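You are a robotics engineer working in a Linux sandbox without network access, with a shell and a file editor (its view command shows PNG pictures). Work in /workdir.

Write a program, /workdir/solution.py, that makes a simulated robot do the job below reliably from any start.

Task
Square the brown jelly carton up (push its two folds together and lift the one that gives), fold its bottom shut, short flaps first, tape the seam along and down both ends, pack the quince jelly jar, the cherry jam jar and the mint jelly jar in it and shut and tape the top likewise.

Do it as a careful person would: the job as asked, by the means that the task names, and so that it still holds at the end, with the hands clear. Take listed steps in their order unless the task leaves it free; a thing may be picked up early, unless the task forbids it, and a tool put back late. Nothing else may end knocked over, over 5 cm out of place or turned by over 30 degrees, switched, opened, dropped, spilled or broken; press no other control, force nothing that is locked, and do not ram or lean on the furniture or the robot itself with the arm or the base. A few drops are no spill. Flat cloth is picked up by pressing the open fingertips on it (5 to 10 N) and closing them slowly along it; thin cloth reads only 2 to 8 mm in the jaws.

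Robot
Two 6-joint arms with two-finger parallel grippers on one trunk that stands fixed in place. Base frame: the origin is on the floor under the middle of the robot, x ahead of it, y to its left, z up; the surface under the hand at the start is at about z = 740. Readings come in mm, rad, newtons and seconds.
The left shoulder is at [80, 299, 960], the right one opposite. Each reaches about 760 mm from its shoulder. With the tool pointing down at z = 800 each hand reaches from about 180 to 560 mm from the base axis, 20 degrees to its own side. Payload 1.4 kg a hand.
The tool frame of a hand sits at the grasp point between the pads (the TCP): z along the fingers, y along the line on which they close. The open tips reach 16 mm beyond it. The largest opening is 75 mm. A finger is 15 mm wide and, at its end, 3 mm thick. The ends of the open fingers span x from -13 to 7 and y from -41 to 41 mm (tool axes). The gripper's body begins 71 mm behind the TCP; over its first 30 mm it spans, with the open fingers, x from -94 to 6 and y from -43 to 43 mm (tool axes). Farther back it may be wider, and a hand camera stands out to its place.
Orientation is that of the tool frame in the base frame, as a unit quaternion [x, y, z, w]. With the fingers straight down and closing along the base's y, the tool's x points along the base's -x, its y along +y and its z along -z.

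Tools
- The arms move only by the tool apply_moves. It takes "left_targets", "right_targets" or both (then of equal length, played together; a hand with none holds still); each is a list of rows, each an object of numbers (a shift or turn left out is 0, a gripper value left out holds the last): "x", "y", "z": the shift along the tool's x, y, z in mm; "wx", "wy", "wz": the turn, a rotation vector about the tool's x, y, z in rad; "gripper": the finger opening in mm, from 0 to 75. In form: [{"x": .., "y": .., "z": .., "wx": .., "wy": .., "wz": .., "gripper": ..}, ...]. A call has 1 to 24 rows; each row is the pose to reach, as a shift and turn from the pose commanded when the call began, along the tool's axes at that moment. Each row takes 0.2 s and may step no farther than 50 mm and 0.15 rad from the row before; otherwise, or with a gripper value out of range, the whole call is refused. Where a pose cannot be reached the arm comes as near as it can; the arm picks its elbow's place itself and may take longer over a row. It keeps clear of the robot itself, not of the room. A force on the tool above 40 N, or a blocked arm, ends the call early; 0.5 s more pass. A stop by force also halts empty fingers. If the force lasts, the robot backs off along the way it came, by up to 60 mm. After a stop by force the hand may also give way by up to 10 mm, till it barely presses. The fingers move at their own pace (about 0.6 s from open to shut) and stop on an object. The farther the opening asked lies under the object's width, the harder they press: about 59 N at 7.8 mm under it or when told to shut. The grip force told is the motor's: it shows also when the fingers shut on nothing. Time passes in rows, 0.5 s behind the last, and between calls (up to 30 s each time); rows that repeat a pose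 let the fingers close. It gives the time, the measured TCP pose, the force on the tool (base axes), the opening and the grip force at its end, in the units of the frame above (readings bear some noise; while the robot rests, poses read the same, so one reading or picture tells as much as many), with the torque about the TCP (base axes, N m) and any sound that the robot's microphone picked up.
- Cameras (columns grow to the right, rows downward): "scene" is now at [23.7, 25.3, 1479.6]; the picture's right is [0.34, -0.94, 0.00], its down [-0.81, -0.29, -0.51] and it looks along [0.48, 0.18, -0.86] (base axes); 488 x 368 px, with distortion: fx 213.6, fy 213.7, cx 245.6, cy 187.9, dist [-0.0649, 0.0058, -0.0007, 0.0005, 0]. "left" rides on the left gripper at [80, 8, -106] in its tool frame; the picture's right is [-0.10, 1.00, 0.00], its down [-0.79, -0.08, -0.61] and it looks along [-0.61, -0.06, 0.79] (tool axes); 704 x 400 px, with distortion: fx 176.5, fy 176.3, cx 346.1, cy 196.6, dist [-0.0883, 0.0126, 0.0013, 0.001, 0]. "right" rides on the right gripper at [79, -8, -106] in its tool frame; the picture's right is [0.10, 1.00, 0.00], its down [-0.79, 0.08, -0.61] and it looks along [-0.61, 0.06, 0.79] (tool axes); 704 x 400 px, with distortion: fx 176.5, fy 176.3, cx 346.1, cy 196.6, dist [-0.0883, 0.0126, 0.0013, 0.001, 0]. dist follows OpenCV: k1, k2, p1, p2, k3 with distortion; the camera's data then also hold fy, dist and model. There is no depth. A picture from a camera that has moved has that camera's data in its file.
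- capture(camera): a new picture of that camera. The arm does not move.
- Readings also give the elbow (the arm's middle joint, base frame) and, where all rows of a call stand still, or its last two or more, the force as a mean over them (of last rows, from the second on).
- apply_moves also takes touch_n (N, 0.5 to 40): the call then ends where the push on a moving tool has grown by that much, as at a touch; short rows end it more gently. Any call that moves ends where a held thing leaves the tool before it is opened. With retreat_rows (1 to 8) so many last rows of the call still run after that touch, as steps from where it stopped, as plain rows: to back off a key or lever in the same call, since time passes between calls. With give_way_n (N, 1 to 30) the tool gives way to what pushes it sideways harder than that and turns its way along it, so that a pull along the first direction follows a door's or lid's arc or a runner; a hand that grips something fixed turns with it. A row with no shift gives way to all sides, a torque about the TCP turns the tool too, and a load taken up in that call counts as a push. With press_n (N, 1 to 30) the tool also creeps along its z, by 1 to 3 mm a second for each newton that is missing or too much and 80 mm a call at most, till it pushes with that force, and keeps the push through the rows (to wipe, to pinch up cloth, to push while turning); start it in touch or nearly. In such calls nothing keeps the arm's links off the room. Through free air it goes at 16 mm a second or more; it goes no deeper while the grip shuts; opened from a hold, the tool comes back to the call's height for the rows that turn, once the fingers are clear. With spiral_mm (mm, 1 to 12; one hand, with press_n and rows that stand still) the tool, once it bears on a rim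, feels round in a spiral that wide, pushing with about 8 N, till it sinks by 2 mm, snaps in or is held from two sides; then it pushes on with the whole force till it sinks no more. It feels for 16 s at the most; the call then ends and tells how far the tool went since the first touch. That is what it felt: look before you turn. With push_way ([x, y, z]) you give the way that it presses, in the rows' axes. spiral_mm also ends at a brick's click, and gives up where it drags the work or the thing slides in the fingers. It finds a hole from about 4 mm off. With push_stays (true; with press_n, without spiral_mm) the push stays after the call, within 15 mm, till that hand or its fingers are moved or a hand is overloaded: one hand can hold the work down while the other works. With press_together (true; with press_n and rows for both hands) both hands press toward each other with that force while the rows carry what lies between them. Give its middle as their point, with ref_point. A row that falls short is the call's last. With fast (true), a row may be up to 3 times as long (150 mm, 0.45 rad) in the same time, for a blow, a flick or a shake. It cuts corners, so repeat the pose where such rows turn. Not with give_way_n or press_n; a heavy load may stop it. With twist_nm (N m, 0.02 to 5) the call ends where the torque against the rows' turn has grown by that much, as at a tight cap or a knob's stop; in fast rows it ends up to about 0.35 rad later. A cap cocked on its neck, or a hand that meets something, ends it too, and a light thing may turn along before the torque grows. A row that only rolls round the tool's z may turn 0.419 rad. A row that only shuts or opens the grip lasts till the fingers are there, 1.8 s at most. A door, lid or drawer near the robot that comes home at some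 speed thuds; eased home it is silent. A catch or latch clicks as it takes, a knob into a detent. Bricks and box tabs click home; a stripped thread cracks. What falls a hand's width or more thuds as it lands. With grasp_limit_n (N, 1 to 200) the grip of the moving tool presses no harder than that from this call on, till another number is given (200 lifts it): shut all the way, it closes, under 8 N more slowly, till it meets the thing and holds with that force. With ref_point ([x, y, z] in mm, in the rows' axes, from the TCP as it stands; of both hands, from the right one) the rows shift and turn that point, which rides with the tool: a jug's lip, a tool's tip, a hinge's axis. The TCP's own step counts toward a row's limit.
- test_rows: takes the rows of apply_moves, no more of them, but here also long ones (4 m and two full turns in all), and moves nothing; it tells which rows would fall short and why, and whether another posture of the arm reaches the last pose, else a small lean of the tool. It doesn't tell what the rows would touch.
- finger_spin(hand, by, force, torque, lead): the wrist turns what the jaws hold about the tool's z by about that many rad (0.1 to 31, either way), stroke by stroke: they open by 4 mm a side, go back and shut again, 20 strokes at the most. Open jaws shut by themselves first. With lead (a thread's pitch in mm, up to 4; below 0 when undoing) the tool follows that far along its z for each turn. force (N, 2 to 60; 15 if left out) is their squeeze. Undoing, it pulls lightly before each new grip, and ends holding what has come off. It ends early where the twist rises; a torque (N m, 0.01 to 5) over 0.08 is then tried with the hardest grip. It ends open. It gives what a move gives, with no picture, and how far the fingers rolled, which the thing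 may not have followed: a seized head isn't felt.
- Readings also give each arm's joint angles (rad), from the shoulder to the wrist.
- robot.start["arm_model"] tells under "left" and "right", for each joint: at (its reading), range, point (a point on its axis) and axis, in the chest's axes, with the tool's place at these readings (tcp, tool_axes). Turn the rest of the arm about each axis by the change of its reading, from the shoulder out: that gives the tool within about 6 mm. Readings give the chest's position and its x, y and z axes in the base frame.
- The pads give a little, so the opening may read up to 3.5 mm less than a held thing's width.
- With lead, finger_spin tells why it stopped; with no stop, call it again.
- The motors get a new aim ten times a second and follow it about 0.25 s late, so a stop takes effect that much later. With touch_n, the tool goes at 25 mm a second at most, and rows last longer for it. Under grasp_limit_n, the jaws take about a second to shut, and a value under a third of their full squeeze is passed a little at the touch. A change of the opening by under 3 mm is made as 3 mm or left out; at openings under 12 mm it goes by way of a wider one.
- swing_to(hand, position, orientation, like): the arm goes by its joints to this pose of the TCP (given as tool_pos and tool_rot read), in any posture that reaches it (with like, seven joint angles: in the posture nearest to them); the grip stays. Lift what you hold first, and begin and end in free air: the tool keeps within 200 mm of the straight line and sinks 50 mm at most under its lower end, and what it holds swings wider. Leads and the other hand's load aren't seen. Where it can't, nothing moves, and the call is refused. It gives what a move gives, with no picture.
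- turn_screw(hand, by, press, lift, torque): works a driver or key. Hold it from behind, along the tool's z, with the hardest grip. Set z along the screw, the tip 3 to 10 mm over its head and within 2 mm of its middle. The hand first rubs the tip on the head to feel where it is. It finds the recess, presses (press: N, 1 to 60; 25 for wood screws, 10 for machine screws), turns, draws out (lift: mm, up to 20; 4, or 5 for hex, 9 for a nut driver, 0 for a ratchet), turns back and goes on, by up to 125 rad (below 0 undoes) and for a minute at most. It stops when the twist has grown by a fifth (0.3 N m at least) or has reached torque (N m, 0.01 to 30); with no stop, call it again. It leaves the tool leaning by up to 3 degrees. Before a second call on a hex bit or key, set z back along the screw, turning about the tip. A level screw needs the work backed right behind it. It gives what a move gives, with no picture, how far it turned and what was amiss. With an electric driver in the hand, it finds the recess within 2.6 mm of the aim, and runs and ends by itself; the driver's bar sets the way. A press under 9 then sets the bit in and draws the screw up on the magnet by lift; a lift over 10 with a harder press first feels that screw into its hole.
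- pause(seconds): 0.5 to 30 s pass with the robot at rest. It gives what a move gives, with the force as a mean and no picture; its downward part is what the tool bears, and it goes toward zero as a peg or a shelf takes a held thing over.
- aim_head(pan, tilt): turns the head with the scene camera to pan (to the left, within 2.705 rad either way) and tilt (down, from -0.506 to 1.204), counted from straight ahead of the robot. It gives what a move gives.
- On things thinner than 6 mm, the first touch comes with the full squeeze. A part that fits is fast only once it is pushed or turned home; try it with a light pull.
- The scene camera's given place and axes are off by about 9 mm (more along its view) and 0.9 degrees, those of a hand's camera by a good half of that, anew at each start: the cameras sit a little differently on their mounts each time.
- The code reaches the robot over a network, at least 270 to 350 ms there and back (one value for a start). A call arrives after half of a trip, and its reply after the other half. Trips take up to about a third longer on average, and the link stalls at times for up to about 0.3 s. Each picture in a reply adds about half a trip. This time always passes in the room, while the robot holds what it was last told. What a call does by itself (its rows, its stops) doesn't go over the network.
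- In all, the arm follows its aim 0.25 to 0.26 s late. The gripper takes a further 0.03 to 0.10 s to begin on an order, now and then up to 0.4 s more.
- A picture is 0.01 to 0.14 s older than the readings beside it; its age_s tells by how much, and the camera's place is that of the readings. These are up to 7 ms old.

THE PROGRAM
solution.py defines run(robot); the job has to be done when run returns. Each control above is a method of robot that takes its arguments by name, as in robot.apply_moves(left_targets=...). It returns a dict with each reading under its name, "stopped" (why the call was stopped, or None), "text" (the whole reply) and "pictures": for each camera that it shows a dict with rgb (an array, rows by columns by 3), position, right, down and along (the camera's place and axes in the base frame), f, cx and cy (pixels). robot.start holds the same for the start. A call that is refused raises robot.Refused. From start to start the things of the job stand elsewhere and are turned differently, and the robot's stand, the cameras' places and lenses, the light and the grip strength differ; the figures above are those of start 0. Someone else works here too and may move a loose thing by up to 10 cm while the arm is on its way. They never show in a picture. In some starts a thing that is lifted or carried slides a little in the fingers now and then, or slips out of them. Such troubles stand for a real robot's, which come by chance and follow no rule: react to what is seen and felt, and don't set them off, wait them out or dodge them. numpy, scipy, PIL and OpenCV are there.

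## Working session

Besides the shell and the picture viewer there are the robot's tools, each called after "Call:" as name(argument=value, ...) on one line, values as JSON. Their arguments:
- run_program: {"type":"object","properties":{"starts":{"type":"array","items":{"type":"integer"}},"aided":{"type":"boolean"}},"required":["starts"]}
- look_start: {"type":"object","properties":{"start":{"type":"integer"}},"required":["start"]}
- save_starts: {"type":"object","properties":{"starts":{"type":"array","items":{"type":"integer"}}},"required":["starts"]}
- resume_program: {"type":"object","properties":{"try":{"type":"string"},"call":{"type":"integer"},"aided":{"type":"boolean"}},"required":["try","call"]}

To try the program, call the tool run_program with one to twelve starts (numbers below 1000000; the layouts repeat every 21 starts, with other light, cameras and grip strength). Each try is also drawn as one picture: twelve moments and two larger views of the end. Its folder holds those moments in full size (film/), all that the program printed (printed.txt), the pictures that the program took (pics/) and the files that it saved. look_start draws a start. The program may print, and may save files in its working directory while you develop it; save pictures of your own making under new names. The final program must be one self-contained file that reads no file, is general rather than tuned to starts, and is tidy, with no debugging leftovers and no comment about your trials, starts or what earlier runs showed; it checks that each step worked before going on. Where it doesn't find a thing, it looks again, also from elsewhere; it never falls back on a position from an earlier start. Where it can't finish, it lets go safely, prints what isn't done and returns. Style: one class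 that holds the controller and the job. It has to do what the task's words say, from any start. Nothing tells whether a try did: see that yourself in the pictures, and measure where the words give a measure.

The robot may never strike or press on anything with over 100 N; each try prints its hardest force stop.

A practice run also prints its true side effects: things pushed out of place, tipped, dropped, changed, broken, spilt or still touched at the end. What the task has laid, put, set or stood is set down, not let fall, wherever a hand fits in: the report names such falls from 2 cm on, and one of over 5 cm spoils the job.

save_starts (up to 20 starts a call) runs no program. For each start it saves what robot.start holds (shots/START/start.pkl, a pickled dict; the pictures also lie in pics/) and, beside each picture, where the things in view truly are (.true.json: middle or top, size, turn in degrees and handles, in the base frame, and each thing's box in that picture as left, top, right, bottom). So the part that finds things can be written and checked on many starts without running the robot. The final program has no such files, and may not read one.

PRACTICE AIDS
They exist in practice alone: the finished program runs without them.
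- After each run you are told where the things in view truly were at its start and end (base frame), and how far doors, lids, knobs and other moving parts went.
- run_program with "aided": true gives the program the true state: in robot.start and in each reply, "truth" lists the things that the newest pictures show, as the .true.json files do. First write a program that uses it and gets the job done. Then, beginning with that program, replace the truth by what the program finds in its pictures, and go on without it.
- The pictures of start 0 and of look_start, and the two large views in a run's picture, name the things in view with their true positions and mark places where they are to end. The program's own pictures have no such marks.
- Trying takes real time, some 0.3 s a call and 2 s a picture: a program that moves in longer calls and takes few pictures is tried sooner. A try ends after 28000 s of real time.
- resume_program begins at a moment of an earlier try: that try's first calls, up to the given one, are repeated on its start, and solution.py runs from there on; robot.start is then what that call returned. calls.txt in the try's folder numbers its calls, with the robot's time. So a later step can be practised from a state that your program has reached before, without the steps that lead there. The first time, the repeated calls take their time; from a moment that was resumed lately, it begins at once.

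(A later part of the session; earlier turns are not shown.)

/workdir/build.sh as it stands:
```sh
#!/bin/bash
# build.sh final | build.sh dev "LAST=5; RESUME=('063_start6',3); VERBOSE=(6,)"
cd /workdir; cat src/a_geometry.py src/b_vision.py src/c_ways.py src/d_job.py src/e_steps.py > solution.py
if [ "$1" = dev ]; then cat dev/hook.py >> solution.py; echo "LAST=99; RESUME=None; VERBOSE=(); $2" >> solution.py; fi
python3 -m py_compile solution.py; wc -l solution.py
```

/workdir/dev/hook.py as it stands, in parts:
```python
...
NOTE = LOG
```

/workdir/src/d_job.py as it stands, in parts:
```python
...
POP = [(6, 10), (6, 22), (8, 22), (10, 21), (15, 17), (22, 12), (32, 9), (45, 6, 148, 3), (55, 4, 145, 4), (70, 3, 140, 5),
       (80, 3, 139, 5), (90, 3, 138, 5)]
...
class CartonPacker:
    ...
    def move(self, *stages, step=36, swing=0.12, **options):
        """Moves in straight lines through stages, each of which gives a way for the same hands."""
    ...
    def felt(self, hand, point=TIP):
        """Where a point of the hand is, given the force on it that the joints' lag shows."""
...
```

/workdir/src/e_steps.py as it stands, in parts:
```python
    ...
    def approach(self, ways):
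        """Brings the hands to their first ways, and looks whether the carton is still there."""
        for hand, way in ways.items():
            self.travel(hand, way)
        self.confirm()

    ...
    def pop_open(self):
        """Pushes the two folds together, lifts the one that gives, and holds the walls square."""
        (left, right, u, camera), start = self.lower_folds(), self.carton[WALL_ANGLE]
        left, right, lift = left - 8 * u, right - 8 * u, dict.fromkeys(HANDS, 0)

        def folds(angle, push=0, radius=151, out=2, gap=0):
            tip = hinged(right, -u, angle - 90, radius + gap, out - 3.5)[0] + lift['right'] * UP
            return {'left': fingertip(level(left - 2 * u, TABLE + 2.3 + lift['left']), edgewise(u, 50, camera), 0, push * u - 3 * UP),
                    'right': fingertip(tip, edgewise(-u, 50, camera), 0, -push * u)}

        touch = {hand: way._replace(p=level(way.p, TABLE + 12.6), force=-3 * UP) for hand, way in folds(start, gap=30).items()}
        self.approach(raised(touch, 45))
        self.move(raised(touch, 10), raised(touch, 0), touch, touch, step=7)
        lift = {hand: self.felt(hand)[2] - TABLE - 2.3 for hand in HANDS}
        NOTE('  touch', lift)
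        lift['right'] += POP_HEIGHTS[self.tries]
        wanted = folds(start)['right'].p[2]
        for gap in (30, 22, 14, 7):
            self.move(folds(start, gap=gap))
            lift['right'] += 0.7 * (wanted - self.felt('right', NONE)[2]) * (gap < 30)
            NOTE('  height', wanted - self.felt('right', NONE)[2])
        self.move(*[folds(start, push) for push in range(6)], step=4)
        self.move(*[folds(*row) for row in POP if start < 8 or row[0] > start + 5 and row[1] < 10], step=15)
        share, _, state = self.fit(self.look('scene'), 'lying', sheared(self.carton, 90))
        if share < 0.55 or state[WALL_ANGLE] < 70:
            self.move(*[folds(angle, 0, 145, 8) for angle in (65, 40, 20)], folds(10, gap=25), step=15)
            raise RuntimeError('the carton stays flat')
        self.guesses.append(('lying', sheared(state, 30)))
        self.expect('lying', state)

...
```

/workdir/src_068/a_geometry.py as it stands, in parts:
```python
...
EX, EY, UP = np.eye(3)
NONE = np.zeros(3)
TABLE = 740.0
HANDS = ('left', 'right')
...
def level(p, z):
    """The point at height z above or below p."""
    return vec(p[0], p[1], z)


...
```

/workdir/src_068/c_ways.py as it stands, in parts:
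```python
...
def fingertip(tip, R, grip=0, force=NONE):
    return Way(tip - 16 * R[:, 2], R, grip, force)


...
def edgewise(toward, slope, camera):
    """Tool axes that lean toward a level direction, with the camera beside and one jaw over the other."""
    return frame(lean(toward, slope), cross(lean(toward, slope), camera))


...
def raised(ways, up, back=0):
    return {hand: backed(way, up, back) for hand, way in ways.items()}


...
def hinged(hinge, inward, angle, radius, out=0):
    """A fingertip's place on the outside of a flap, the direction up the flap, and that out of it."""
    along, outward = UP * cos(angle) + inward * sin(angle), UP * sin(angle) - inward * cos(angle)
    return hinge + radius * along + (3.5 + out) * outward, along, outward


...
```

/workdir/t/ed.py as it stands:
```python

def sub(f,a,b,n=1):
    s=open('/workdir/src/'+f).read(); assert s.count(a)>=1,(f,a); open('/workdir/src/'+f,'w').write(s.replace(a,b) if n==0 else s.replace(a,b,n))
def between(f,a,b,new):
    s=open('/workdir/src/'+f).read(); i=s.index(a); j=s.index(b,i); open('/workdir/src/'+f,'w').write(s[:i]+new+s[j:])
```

```bash
cd /workdir; d=$(ls -d runs/* | tail -1); echo $d; grep -E 'touch|height|l .* r |TROUBLE|fit|==' $d/log.txt | cut -c1-150 | head -70
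```

```text
runs/069_start7
== 7 square the carton up call 189 t=346 cpu=1
  fit 0.98 [432.2 -29.1 -92.9   2. ]
    #194 l [443. 178. 753.] lag [ 2.  4. -1.] r [ 421. -249.  753.] lag [-1. -2. -2.] true [426.8 -24.5 747.5] -92.7 open 2 tilt 0 
  touch {'left': np.float64(-0.6509634841981322), 'right': np.float64(-1.0356385573322084)}
    #195 l [443. 178. 752.] lag [ 2.  3. -0.] r [ 421. -249.  762.] lag [-3. -1. -3.] true [426.8 -24.5 747.5] -92.7 open 2 tilt 0 
  height 1.5860906708220455
    #196 l [443. 178. 752.] lag [ 1.  3. -0.] r [ 422. -241.  762.] lag [-4. -2. -3.] true [426.8 -24.5 747.5] -92.7 open 2 tilt 0 
  height 2.622144990386346
    #197 l [443. 178. 752.] lag [2. 3. 0.] r [ 422. -233.  764.] lag [-4. -1. -3.] true [426.8 -24.5 747.5] -92.7 open 2 tilt 0 
  height 0.09415304984122486
    #198 l [443. 178. 752.] lag [2. 3. 0.] r [ 422. -226.  763.] lag [-3. -1. -2.] true [426.8 -24.5 747.5] -92.7 open 2 tilt 0 
  height -0.46737810700449245
    #199 l [443. 178. 752.] lag [-1. -9. -0.] r [ 423. -219.  763.] lag [-4. 14.  7.] true [426.8 -22.7 747.5] -92.9 open 2 tilt 0 
    #201 l [443. 178. 752.] lag [ -6. -14.  -1.] r [430. -73. 898.] lag [-5.  8.  3.] true [424.4 -47.7 747.5] -91.7 open 2 tilt 0 
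  fit 0.53 [434.4   6.  -92.7  78.1]
    #203 l [443. 178. 752.] lag [-5. -9.  0.] r [ 422. -242.  788.] lag [-1.  1.  1.] true [424.4 -47.7 747.5] -91.7 open 2 tilt 0 
TROUBLE #203 the carton stays flat ['square_up:1458', 'pop_open:1905', 'pop_open:1438']
    #204 l [443. 178. 752.] lag [-2. -3.  0.] r [ 422. -242.  788.] lag [-1.  1.  1.] true [424.4 -47.7 747.5] -91.7 open 2 tilt 0 
    #212 l [429.  83. 777.] lag [ 0. -2.  4.] r [ 424. -187.  777.] lag [1. 1. 3.] true [424.4 -47.7 747.5] -91.7 open 2 tilt 0 
    #213 l [429.  83. 765.] lag [-0. -1.  1.] r [ 424. -187.  765.] lag [1. 2. 4.] true [424.3 -47.7 747.5] -91.7 open 2 tilt 0 
    #214 l [415. 113. 765.] lag [ 5. -5.  1.] r [ 419. -157.  765.] lag [ 3. -2.  5.] true [417.8 -21.9 747.5] -90.3 open 2 tilt 0 
    #215 l [415. 113. 815.] lag [-0. -2. -2.] r [ 419. -157.  815.] lag [ 1. -1. -2.] true [417.7 -21.8 747.5] -90.5 open 2 tilt 0 
  fit 0.98 [422.9 -26.5 -90.7   2. ]
    #222 l [426. 181. 753.] lag [-1.  4. -1.] r [ 420. -247.  753.] lag [-0. -1. -1.] true [417.7 -21.8 747.5] -90.5 open 2 tilt 0 
  touch {'left': np.float64(-0.423107474134258), 'right': np.float64(-0.5140098725075175)}
    #223 l [426. 181. 752.] lag [-1.  4. -1.] r [ 420. -247.  761.] lag [-2.  0. -3.] true [417.7 -21.8 747.5] -90.5 open 2 tilt 0 
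  height 1.765953262826315
    #224 l [426. 181. 752.] lag [-1.  4. -1.] r [ 420. -239.  761.] lag [-2.  0. -1.] true [417.7 -21.8 747.5] -90.5 open 2 tilt 0 
  height -0.1254307370886636
    #225 l [426. 181. 752.] lag [-1.  4. -1.] r [ 420. -231.  761.] lag [-1.  1. -1.] true [417.7 -21.8 747.5] -90.5 open 2 tilt 0 
  height 0.605718605264542
    #226 l [426. 181. 752.] lag [-1.  4. -1.] r [ 421. -224.  761.] lag [-1. -0. -1.] true [417.7 -21.8 747.5] -90.5 open 2 tilt 0 
  height 0.8269735226444936
    #227 l [426. 181. 752.] lag [-2. -6. -1.] r [ 421. -217.  761.] lag [-4. 16.  7.] true [417.5 -17.4 747.5] -90.8 open 2 tilt 0 
    #229 l [426. 181. 752.] lag [ -5. -11.  -1.] r [422. -71. 896.] lag [-6.  9.  3.] true [416.4 -39.8 747.5] -89.7 open 2 tilt 0 
  fit 0.49 [424.2  13.7 -92.   79.3]
    #231 l [426. 181. 752.] lag [-5. -8. -0.] r [ 420. -239.  787.] lag [0. 1. 2.] true [416.4 -39.8 747.5] -89.7 open 2 tilt 0 
TROUBLE #231 the carton stays flat ['square_up:1458', 'pop_open:1905', 'pop_open:1438']
    #232 l [426. 181. 752.] lag [-3. -2.  0.] r [ 420. -239.  787.] lag [0. 1. 2.] true [416.4 -39.8 747.5] -89.7 open 2 tilt 0 
    #240 l [419.  91. 777.] lag [-1. -2.  2.] r [ 418. -179.  777.] lag [1. 1. 3.] true [416.4 -39.8 747.5] -89.7 open 2 tilt 0 
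    #241 l [419.  91. 765.] lag [-1. -3.  2.] r [ 418. -179.  765.] lag [0. 2. 4.] true [416.2 -40.1 747.8] -89.9 open 2 tilt 0 
    #242 l [417. 113. 765.] lag [ 4. -6.  2.] r [ 417. -157.  765.] lag [ 1. -3.  5.] true [416.2 -23.1 747.5] -90.1 open 2 tilt 0 
    #243 l [417. 113. 815.] lag [-3. -1. -1.] r [ 417. -157.  815.] lag [-0. -4. -3.] true [416.  -22.8 747.5] -90.1 open 2 tilt 0 
  fit 0.98 [421.8 -27.1 -90.3   2. ]
    #250 l [423. 180. 753.] lag [-0.  2. -1.] r [ 421. -247.  753.] lag [ 0. -2. -2.] true [416.  -22.8 747.5] -90.1 open 2 tilt 0 
  touch {'left': np.float64(-0.11434347678487011), 'right': np.float64(-0.8895626928688669)}
    #251 l [423. 180. 752.] lag [-0.  2. -1.] r [ 421. -247.  760.] lag [-2.  1. -3.] true [416.  -22.8 747.5] -90.1 open 2 tilt 0 
  height 1.4873432158658488
    #252 l [423. 180. 752.] lag [-0.  2. -1.] r [ 421. -239.  759.] lag [-2.  0. -2.] true [416.  -22.8 747.5] -90.1 open 2 tilt 0 
  height 1.5837709797064008
    #253 l [423. 180. 752.] lag [-0.  2. -1.] r [ 421. -231.  760.] lag [-3.  1. -3.] true [416.  -22.8 747.5] -90.1 open 2 tilt 0 
  height 1.6522986205505958
    #254 l [423. 180. 752.] lag [-0.  2. -1.] r [ 421. -224.  761.] lag [-1. -0. -3.] true [416.  -22.8 747.5] -90.1 open 2 tilt 0 
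  height 0.4772898058329247
    #255 l [423. 180. 752.] lag [-1. -8.  0.] r [ 421. -217.  761.] lag [-4. 14.  7.] true [415.1 -19.4 747.5] -90.4 open 2 tilt 0 
    #257 l [423. 180. 752.] lag [ -4. -11.  -1.] r [422. -71. 896.] lag [-3.  9.  5.] true [414.1 -41.1 747.5] -88.8 open 2 tilt 0 
  fit 0.49 [420.2  13.9 -90.3  79.6]
    #259 l [423. 180. 752.] lag [-3. -7. -1.] r [ 421. -240.  786.] lag [0. 1. 3.] true [414.1 -41.1 747.5] -88.8 open 2 tilt 0 
TROUBLE #259 the carton stays flat ['square_up:1458', 'pop_open:1905', 'pop_open:1438']
    #260 l [423. 180. 752.] lag [-3. -4.  0.] r [ 421. -240.  786.] lag [1. 2. 3.] true [414.1 -41.1 747.5] -88.8 open 2 tilt 0 
    #268 l [415.  90. 777.] lag [ 1. -0.  1.] r [ 417. -180.  777.] lag [1. 0. 4.] true [414.1 -41.1 747.5] -88.8 open 2 tilt 0 
    #269 l [415.  90. 765.] lag [ 0. -0.  1.] r [ 417. -180.  765.] lag [0. 2. 4.] true [413.9 -41.1 747.5] -88.9 open 2 tilt 0 
    #270 l [418. 113. 765.] lag [ 5. -9.  1.] r [ 416. -157.  765.] lag [-0. -6.  4.] true [415.5 -26.4 747.5] -90.6 open 2 tilt 0 
    #271 l [418. 113. 815.] lag [-1. -2. -2.] r [ 416. -157.  815.] lag [ 0. -3. -3.] true [415.4 -26.3 747.5] -90.5 open 2 tilt 0 
  fit 0.98 [420.7 -30.7 -90.8   2. ]
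    #278 l [424. 177. 753.] lag [-1.  3. -2.] r [ 417. -251.  753.] lag [ 0. -2. -1.] true [415.4 -26.3 747.5] -90.5 open 2 tilt 0 
  touch {'left': np.float64(-0.8799500776771536), 'right': np.float64(-0.23882931919142703)}
    #279 l [424. 177. 752.] lag [-1.  3.  0.] r [ 417. -251.  759.] lag [-3.  0. -3.] true [415.4 -26.3 747.5] -90.5 open 2 tilt 0 
  height 2.0201777451277394
    #280 l [424. 177. 752.] lag [-1.  3. -1.] r [ 418. -243.  758.] lag [-1. -1. -2.] true [415.4 -26.3 747.5] -90.5 open 2 tilt 0 
```

```bash
cd /workdir; d=$(ls -d runs/* | tail -1); awk '/height/{h=$2; n++; if(n%4==0){print "height",substr(h,1,5); c=4}} /l .* r /{if(c>0 && c<=4){print; c--}} /TROUBLE|fit 0.[0-8]/{print; c=0}' $d/log.txt | sed -n '16,$p' | cut -c1-150; tail -12 $d/log.txt | cut -c1-150; ls -la --time-style=full-iso $d | awk '{print $7,$9}'
```

```text
height 1.273
    #283 l [424. 177. 752.] lag [-2. -6.  0.] r [ 418. -221.  760.] lag [-2. 13.  7.] true [415.1 -22.1 747.5] -91.1 open 2 tilt 0 
    #285 l [424. 177. 752.] lag [ -5. -13.   0.] r [420. -75. 894.] lag [-5.  9.  2.] true [413.7 -46.4 747.5] -89.7 open 2 tilt 0 
  fit 0.48 [421.7   7.8 -91.8  80. ]
TROUBLE #287 the carton stays flat ['square_up:1458', 'pop_open:1905', 'pop_open:1438']
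height 0.281
    #311 l [424. 181. 753.] lag [-1.  1. -1.] r [ 418. -217.  757.] lag [-1.  7.  1.] true [415.3  -9.4 747.5] -90.9 open 2 tilt 0 
    #313 l [424. 181. 753.] lag [-0. -1. -1.] r [420. -71. 892.] lag [-2.  7. 12.] true [416.4  63.3 820.1] -90.3 open 90 tilt 1 
  fit 0.79 [424.3  59.5 -91.1  89.3]
    #311 l [424. 181. 753.] lag [-1.  1. -1.] r [ 418. -217.  757.] lag [-1.  7.  1.] true [415.3  -9.4 747.5] -90.9 open 2 tilt 0 
    #313 l [424. 181. 753.] lag [-0. -1. -1.] r [420. -71. 892.] lag [-2.  7. 12.] true [416.4  63.3 820.1] -90.3 open 90 tilt 1 
  fit 0.79 [424.3  59.5 -91.1  89.3]
    #315 l [427. 186. 752.] lag [-1.  2. -2.] r [422. -57. 899.] lag [-0.  9. 16.] true [416.7  66.6 818.7] -90.6 open 91 tilt 0 
    #316 r [423. -15. 897.] lag [-1. 11. 11.] true [417.   87.4 815.8] -90.6 open 107 tilt 0 
    #317 l [431. 380. 827.] lag [-0.  1. -3.] true [417.   87.7 815.8] -90.6 open 107 tilt 0 
    #318 r [424.  64. 850.] lag [ 5.  2. 21.] true [417.3 118.3 796.8] -90.7 open 135 tilt 0 
    #320 r [ 421. -102.  933.] lag [-0.  0. -4.] true [413.7  35.8 818.5] -90.2 open 93 tilt 0 
    #321 l [ 280.  430. 1000.] lag [ 4.  3. -2.] true [413.7  35.4 818.8] -90.1 open 93 tilt 0 
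    #322 r [ 280. -430. 1000.] lag [3. 1. 0.] true [413.7  35.4 818.8] -90.2 open 93 tilt 0 
  #323 measure scene 0.90 lying [422.1  32.5 -90.8  91.5] | true [413.8  35.3 818.9] -90.1 open 93 tilt 0 
== END call 323 t=629
 
16:46:26.727149730 .
16:34:02.407122526 ..
16:45:57.111148647 calls.pkl
00:00:00.000000000 calls.txt
16:46:26.631149726 film
00:00:00.000000000 film.png
16:45:57.291228277 log.txt
16:45:57.080326919 pics
16:34:03.043217899 printed.txt
16:34:02.428801716 solution.py
16:39:45.637290889 state_07.pkl
16:45:57.291228277 state_08.pkl
```

```bash
cd /workdir; python3 - <<'E'
exec(open('t/ed.py').read())
between('e_steps.py',"        left, right, lift = left - 8 * u,","        self.move(*[folds(*row) for row in POP",'''        left, right, lift = left - 6 * u, right - 6 * u, dict.fromkeys(HANDS, 0)

        def folds(angle, push=0, radius=151, out=2, gap=0):
            tip = hinged(right, -u, angle - 90, radius + gap, out - 3.5)[0] + lift['right'] * UP
            return {'left': fingertip(level(left - 2 * u, TABLE + 2.3 + lift['left']), edgewise(u, 50, camera), 0, push * u - 3 * UP),
                    'right': fingertip(tip, edgewise(-u, 50, camera), 0, -push * u)}

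        touch = {hand: way._replace(p=level(way.p, TABLE + 12.6), force=-3 * UP) for hand, way in folds(start, gap=30).items()}
        self.approach(raised(touch, 45))
        self.move(raised(touch, 10), raised(touch, 0), touch, touch, step=7)
        lift = {hand: self.felt(hand)[2] - TABLE - 2.3 for hand in HANDS}
        NOTE('  touch', lift)
        lift['right'] += POP_HEIGHTS[self.tries]
        height = folds(start)['right'].p[2]
        self.move(folds(start, gap=30))
        for gap in (22, 15, *range(9, -22, -3)):
            self.move(folds(start, gap=gap))
            lag = self.felt('right', NONE) - level(self.goal['right'].p, height)
            NOTE('  height', gap, lag)
            if lag @ u > 5:
                break
            lift['right'] -= 0.6 * lag[2]
        left, right = self.felt('left') + 2 * u, right + (gap + lag @ u) * u
        self.move(*[folds(start, push) for push in range(2, 6)], step=4)
''')
E
./build.sh dev "LAST=8; VERBOSE=(7,); RESUME=('068',7); TRIES=7; POP_HEIGHTS=(3,1.5,0,-1.5,-3,-4)"; cat > t/pop.sh <<'E'
d=${1:-$(ls -d runs/* | tail -1)}; echo $d; grep -E 'touch|height|l .* r |TROUBLE|fit 0.[0-8]|== END' $d/log.txt | awk '/touch/{on=1} /TROUBLE|fit/{print; on=0} on{print}' | sed 's/np.float64//g' | awk '/height/{printf "%s |", $0; next} {a[NR]=$0; print}' | grep -v '^    #.*lag.*true.*xxx' | cut -c1-150
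E
```

```text
1983 solution.py
```

Call:
resume_program(try="068_start7", call=189, aided=true)

```text
start 7: the program ran to its end; ended at 464 s after 64 calls; force stops 0; side effects: none; picture: runs/070_start7/film.png
truly, at the start (base frame, mm): quince jelly jar middle [488.0, 300.0, 776.0], turned 70.0 degrees; brown jelly carton inside top [430.0, 1.0, 818.0], turned -58.0 degrees; cherry jam jar middle [666.0, 246.0, 776.0], turned 106.0 degrees; mint jelly jar middle [383.0, -269.0, 776.0], turned 15.0 degrees; brown jelly carton left bottom flap middle [378.0, 10.0, 748.0], turned to 0.0 degrees (shut 90.0, open 0.0); brown jelly carton front bottom flap middle [393.0, -22.0, 742.0], turned to 0.0 degrees (shut 90.0, open 0.0); brown jelly carton left wall middle [450.0, 55.0, 748.0], turned to 2.0 degrees (shut 90.0, open 0.0); brown jelly carton back bottom flap middle [472.0, -149.0, 751.0], turned to 0.0 degrees (shut 90.0, open 0.0); brown jelly carton left top flap middle [522.0, 99.0, 748.0], turned to 0.0 degrees (shut 90.0, open 0.0); brown jelly carton front top flap middle [544.0, 71.0, 742.0], turned to 0.0 degrees (shut 90.0, open 0.0); brown jelly carton back wall middle [547.0, -103.0, 751.0], turned to 178.0 degrees (shut 90.0, open 0.0); brown jelly carton back top flap middle [623.0, -56.0, 751.0], turned to 0.0 degrees (shut 90.0, open 0.0)
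truly, at the end (base frame, mm): quince jelly jar middle [330.0, 548.0, 776.0], turned 51.0 degrees; brown jelly carton inside top [371.0, 26.0, 818.0], turned -89.0 degrees; cherry jam jar middle [666.0, 246.0, 776.0], turned 106.0 degrees; mint jelly jar middle [240.0, -517.0, 776.0], turned -21.0 degrees; blue tape gun middle [455.0, -517.0, 769.0], turned 30.0 degrees; brown jelly carton left bottom flap middle [329.0, 140.0, 819.0], turned to 0.0 degrees (shut 90.0, open 0.0); brown jelly carton left wall middle [414.0, 141.0, 819.0], turned to 91.8 degrees (shut 90.0, open 0.0); brown jelly carton right bottom flap middle [331.0, -84.0, 819.0], turned to 0.0 degrees (shut 90.0, open 0.0); brown jelly carton right wall middle [416.0, -83.0, 819.0], turned to 91.8 degrees (shut 90.0, open 0.0); brown jelly carton left top flap middle [499.0, 142.0, 819.0], turned to 0.0 degrees (shut 90.0, open 0.0); brown jelly carton back bottom flap middle [326.0, 31.0, 895.0], turned to 0.0 degrees (shut 90.0, open 0.0); brown jelly carton back wall middle [415.0, 32.0, 895.0], turned to 88.2 degrees (shut 90.0, open 0.0); brown jelly carton right top flap middle [501.0, -82.0, 819.0], turned to 0.0 degrees (shut 90.0, open 0.0)
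truly, parts that move: brown jelly carton left bottom flap turns from 90 (shut) to 0 (open) degrees: 0 at the start, 0 to 0 on the way, 0 at the end; brown jelly carton front bottom flap turns from 90 (shut) to 0 (open) degrees: 0 at the start, 0 to 0.1 on the way, 0.1 at the end; brown jelly carton left wall turns from 90 (shut) to 0 (open) degrees: 2 at the start, 2 to 135 on the way, 91.8 at the end; brown jelly carton back bottom flap turns from 90 (shut) to 0 (open) degrees: 0 at the start, 0 to 0 on the way, 0 at the end; brown jelly carton left top flap turns from 90 (shut) to 0 (open) degrees: 0 at the start, 0 to 0 on the way, 0 at the end; brown jelly carton front top flap turns from 90 (shut) to 0 (open) degrees: 0 at the start, 0 to 0.1 on the way, 0 at the end; brown jelly carton back wall turns from 90 (shut) to 0 (open) degrees: 178 at the start, 45 to 178 on the way, 88.2 at the end; brown jelly carton back top flap turns from 90 (shut) to 0 (open) degrees: 0 at the start, 0 to 0 on the way, 0 at the end
```

```bash
cd /workdir; cat > t/pop.py <<'E'
import sys,glob,re
for d in (sorted(glob.glob('/workdir/runs/%s*'%sys.argv[1])) if len(sys.argv)>1 else sorted(glob.glob('/workdir/runs/*'))[-1:]):
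    print(d); L=open(d+'/log.txt').read().split('\n'); on=0; H=[]
    for k,l in enumerate(L):
        if 'touch' in l and 'left' in l and '{' in l: print('touch',re.findall(r'\((-?\d+\.\d)',l)); on=1; H=[]
        elif l.startswith('  height'):
            H.append(l[9:])
            if not L[k+2].startswith('  height'): print('  ',' | '.join(H[-5:])); [print(x[:150]) for x in L[k-1:k+3] if x.startswith('    #')]
        elif 'TROUBLE' in l or l.startswith('  fit 0.') and on: print(l[:110]); on=0
E
python3 t/pop.py
```

```text
/workdir/runs/070_start7
touch ['0.1', '-0.0']
   0 [-2.5 -1.5 -0.8] | -3 [-2.3 -1.8 -0.6] | -6 [-1.3 -2.2 -0.2] | -9 [-1.8 -2.4 -0.6] | -12 [-0.4 -5.5 -0.6]
    #205 l [442. 176. 753.] lag [ 1.  3. -1.] r [ 423. -209.  763.] lag [-0. -6. -3.] true [427.3 -13.5 747.5] -93.0 open 2 tilt 0 
    #206 l [443. 179. 753.] lag [-1. -7. -1.] r [ 423. -215.  763.] lag [-4. 14.  9.] true [426.7 -19.3 747.5] -93.1 open 2 tilt 0 
    #208 l [443. 179. 753.] lag [ -7. -14.  -2.] r [430. -69. 898.] lag [-4.  9.  5.] true [423.8 -48.4 747.5] -90.8 open 2 tilt 0 
  fit 0.53 [432.9   6.2 -91.6  78.5]
TROUBLE #210 the carton stays flat ['square_up:1463', 'pop_open:1910', 'pop_open:1443']
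touch ['-0.3', '-0.4']
   0 [-2.2 -1.4  0.1] | -3 [-2.4 -1.7 -0.2] | -6 [-2.2 -2.7 -1. ] | -9 [-1.6 -3.9 -0.8] | -12 [-0.7 -6.1 -0.9]
    #240 l [423. 176. 752.] lag [-1.  1. -0.] r [ 422. -210.  762.] lag [-1. -6. -5.] true [417.7 -15.2 747.5] -89.9 open 2 tilt 0 
    #241 l [422. 178. 752.] lag [ 1. -1. -1.] r [ 422. -216.  763.] lag [-1. -0. -2.] true [417.5 -15.1 749.1] -90.1 open 2 tilt 1 
    #243 l [422. 178. 752.] lag [ 0. -3. -1.] r [422. -70. 898.] lag [-3.  6.  6.] true [416.5  61.1 820.1] -89.7 open 92 tilt 1 
  fit 0.73 [424.8  56.9 -90.4  91. ]
```

```bash
cd /workdir; ./build.sh dev "LAST=8; VERBOSE=(7,); RESUME=('068',7); TRIES=7; POP_HEIGHTS=(-4,-2.5,-1,0)"
```

```text
1983 solution.py
```

Call:
resume_program(try="068_start7", call=189, aided=true)

```text
start 7: the program ran to its end; ended at 444 s after 55 calls; force stops 0; side effects: none; picture: runs/071_start7/film.png
truly, at the start (base frame, mm): quince jelly jar middle [488.0, 300.0, 776.0], turned 70.0 degrees; brown jelly carton inside top [430.0, 1.0, 818.0], turned -58.0 degrees; cherry jam jar middle [666.0, 246.0, 776.0], turned 106.0 degrees; mint jelly jar middle [383.0, -269.0, 776.0], turned 15.0 degrees; brown jelly carton left bottom flap middle [378.0, 10.0, 748.0], turned to 0.0 degrees (shut 90.0, open 0.0); brown jelly carton front bottom flap middle [393.0, -22.0, 742.0], turned to 0.0 degrees (shut 90.0, open 0.0); brown jelly carton left wall middle [450.0, 55.0, 748.0], turned to 2.0 degrees (shut 90.0, open 0.0); brown jelly carton back bottom flap middle [472.0, -149.0, 751.0], turned to 0.0 degrees (shut 90.0, open 0.0); brown jelly carton left top flap middle [522.0, 99.0, 748.0], turned to 0.0 degrees (shut 90.0, open 0.0); brown jelly carton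 front top flap middle [544.0, 71.0, 742.0], turned to 0.0 degrees (shut 90.0, open 0.0); brown jelly carton back wall middle [547.0, -103.0, 751.0], turned to 178.0 degrees (shut 90.0, open 0.0); brown jelly carton back top flap middle [623.0, -56.0, 751.0], turned to 0.0 degrees (shut 90.0, open 0.0)
truly, at the end (base frame, mm): quince jelly jar middle [330.0, 548.0, 776.0], turned 51.0 degrees; brown jelly carton inside top [383.0, 32.0, 818.0], turned -92.0 degrees; cherry jam jar middle [666.0, 246.0, 776.0], turned 106.0 degrees; mint jelly jar middle [240.0, -517.0, 776.0], turned -21.0 degrees; blue tape gun middle [455.0, -517.0, 769.0], turned 30.0 degrees; brown jelly carton left bottom flap middle [346.0, 148.0, 819.0], turned to 0.0 degrees (shut 90.0, open 0.0); brown jelly carton left wall middle [431.0, 145.0, 819.0], turned to 91.8 degrees (shut 90.0, open 0.0); brown jelly carton right bottom flap middle [340.0, -76.0, 819.0], turned to 0.0 degrees (shut 90.0, open 0.0); brown jelly carton back bottom flap middle [339.0, 38.0, 895.0], turned to 0.1 degrees (shut 90.0, open 0.0); brown jelly carton right wall middle [425.0, -78.0, 819.0], turned to 91.8 degrees (shut 90.0, open 0.0); brown jelly carton left top flap middle [516.0, 143.0, 819.0], turned to 0.0 degrees (shut 90.0, open 0.0); brown jelly carton back wall middle [428.0, 36.0, 895.0], turned to 88.2 degrees (shut 90.0, open 0.0)
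truly, parts that move: brown jelly carton left bottom flap turns from 90 (shut) to 0 (open) degrees: 0 at the start, 0 to 0 on the way, 0 at the end; brown jelly carton front bottom flap turns from 90 (shut) to 0 (open) degrees: 0 at the start, 0 to 0.1 on the way, 0.1 at the end; brown jelly carton left wall turns from 90 (shut) to 0 (open) degrees: 2 at the start, 2 to 135 on the way, 91.8 at the end; brown jelly carton back bottom flap turns from 90 (shut) to 0 (open) degrees: 0 at the start, 0 to 0.1 on the way, 0.1 at the end; brown jelly carton left top flap turns from 90 (shut) to 0 (open) degrees: 0 at the start, 0 to 0 on the way, 0 at the end; brown jelly carton front top flap turns from 90 (shut) to 0 (open) degrees: 0 at the start, 0 to 0.1 on the way, 0 at the end; brown jelly carton back wall turns from 90 (shut) to 0 (open) degrees: 178 at the start, 45 to 178 on the way, 88.2 at the end; brown jelly carton back top flap turns from 90 (shut) to 0 (open) degrees: 0 at the start, 0 to 0.1 on the way, 0.1 at the end
```

```bash
cd /workdir; python3 t/pop.py
```

```text
/workdir/runs/071_start7
touch ['-0.2', '-0.7']
   -3 [-3.2 -1.8 -1.4] | -6 [-1.5 -1.8 -0.4] | -9 [-1.9 -2.9 -1. ] | -12 [-1.3 -3.6  0.4] | -15 [ 0.3 -6.8 -0.3]
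    #206 l [442. 176. 752.] lag [ 1.  2. -0.] r [ 423. -206.  757.] lag [ 0. -7. -5.] true [428.6 -13.8 747.5] -92.5 open 2 tilt 0 
    #207 l [443. 179. 752.] lag [ 0. -2. -1.] r [ 423. -213.  757.] lag [-2. -0. -4.] true [427.8 -13.4 748.3] -92.7 open 2 tilt 1 
    #209 l [443. 179. 752.] lag [-4. -8. -1.] r [430. -67. 892.] lag [ 13. -12.  37.] true [436.2  26.9 866.4] -89.2 open 2 tilt 41 
  fit 0.37 [467.4  31.7 -91.   76.5]
TROUBLE #211 the carton stays flat ['square_up:1463', 'pop_open:1910', 'pop_open:1443']
touch ['-0.0', '-0.3']
   0 [-1.8 -1.5 -1.9] | -3 [-0.9 -2.2 -1.5] | -6 [-1.9 -2.8  0.1] | -9 [-2.  -2.7  0.1] | -12 [-0.6 -5.  -0.1]
    #231 l [441. 181. 753.] lag [-1.  2. -1.] r [ 425. -204.  758.] lag [-1. -5. -4.] true [427.8  -9.  747.5] -92.4 open 2 tilt 0 
    #232 l [440. 183. 753.] lag [-0. -0. -1.] r [ 425. -210.  759.] lag [-1.  0. -1.] true [428.3  -9.  748.1] -92.3 open 2 tilt 1 
    #234 l [440. 183. 753.] lag [-1. -0. -1.] r [431. -64. 893.] lag [-3.  5. 10.] true [431.1  67.2 820.1] -91.9 open 92 tilt 1 
  fit 0.78 [439.6  62.5 -92.5  90.6]
```

```bash
cd /workdir; grep -v '^    #' runs/068_start5/log.txt | sed -n '/== 13/,$p' | cut -c1-220 | head -40; grep -B3 -A3 'grip missed' runs/068_start1/log.txt | cut -c1-200;  grep -B3 -A3 'jar is not where' runs/068_start8/log.txt | cut -c1-200
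```

```text
== 13 pack the quince jar call 349 t=756 cpu=30
  #352 pick left [338.4 543.2 808. ] z [-0.16, 0.06, -0.98] | quin[347 541 776] cher[249 540 776] mint[ 264 -527  776] blue[ 478 -531  769]y31
    width 49.7
  #362 release left [268.   26.6 814. ] width 49.7
  packed [[(array([8.9, 4.1, 0. ]), np.float32(1.0))], [(array([15.2,  5.5,  0. ]), np.float32(0.77459675))]] quin[283  30 783] cher[249 540 776] mint[ 264 -527  776]
== 14 pack the cherry jar call 369 t=787 cpu=31
  #371 measure scene 0.91 upright [343.    5.7 177.7  87.3] | true [349.7   4.2 792.3] 178.2 open 88 tilt 0 rt=1 bt=-1
  #371 jars cher[246.8 538.9] mint[ 255.2 -521. ] | quin[283  30 783] cher[249 540 776] mint[ 264 -527  776] blue[ 478 -531  769]y31
  #374 pick left [240.6 539.6 808. ] z [-0.06, -0.04, -1.0] | quin[283  30 783] cher[249 540 776] mint[ 264 -527  776] blue[ 478 -531  769]y31
   !! #379 apply_moves stopped in row 3 (left hand): the held thing left the tool; the commanded pose is now the measured one ['stopped in row 3 (left hand): the held thing left the tool; the commanded pose is now the me
TROUBLE #379 stopped in row 3 (left hand): the held thing left the tool; the commanded pose is now the measured one ['pack:1323', 'take_jar:1251', 'pick:1902', 'pick:982', 'follow:866', 'move:863', 'play:1916', 'play:847
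  #381 release left [240.6 539.6 808. ] width 0.0
  #393 pick left [240.2 539.  808. ] z [-0.06, -0.04, -1.0] | quin[283  30 783] cher[249 540 776] mint[ 264 -527  776] blue[ 478 -531  769]y31
TROUBLE #397 the grip missed ['pack:1323', 'take_jar:1251', 'pick:1902', 'pick:979']
  #417 jars cher[283.  32.] mint[ 255.8 -521. ] | quin[283  30 783] cher[190 566 776] mint[ 264 -527  776] blue[ 478 -531  769]y31
TROUBLE #417 there is nowhere to put a jar ['pack:1314', 'shift_jar:1273']
TROUBLE #419 there is nowhere to put a jar ['pack:1314', 'shift_jar:1273']
TROUBLE #421 there is nowhere to put a jar ['pack:1314', 'shift_jar:1273']
== END call 422 t=878
  #66 measure scene 0.90 lying [ 522.7 -211.8  -89.2    2. ] | true [ 520.2 -212.4  747.1] -89.6 open 2 tilt 1 
  #66 jars quin[480.6 161. ] cher[570.2 132.6] mint[ 352.6 -182. ] | quin[481 163 776] cher[571 134 776] mint[ 349 -183  776] blue[ 589 -556  769]y10
  #69 pick right [ 350.4 -183.   785. ] z [0.0, 0.0, -1.0] | quin[481 163 776] cher[571 134 776] mint[ 349 -183  776]
TROUBLE #73 the grip missed ['slide:1356', 'take_stock:1226', 'clear_jars:1299', 'shift_jar:1267', 'take_jar:1251', 'pick:1902', 'pick:979']
  #81 jars quin[480.5 161. ] cher[570.1 132.5] mint[ 315.8 -110.2] | quin[481 163 776] cher[571 134 776] mint[ 313 -111  776] blue[ 589 -556  769]y10
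  #84 pick right [ 314.6 -111.4  785. ] z [0.0, 0.0, -1.0] | quin[481 163 776] cher[571 134 776] mint[ 313 -111  776]
    width 53.0
== 3 find a place for the tape gun call 78 t=141 cpu=8
== 4 make room call 78 t=141 cpu=8
  #78 jars quin[493.2 201. ] cher[631.6 111.2] mint[ 580.8 -301.6] | quin[499 202 776] cher[639 112 776] mint[ 588 -303  776] blue[ 539 -506  769]y10
TROUBLE #82 the jar is not where it was ['slide:1356', 'take_stock:1226', 'clear_jars:1299', 'shift_jar:1267', 'take_jar:1250']
  #89 jars quin[437.5 218.5] cher[631.6 111.2] mint[ 580.8 -301.4] | quin[443 221 776] cher[639 112 776] mint[ 588 -303  776] blue[ 539 -506  769]y10
  #92 pick left [433.1 219.5 785. ] z [0.0, -0.0, -1.0] | quin[443 221 776] cher[639 112 776] mint[ 588 -303  776] blue[ 539 -506  769]y10
    width 53.1
```

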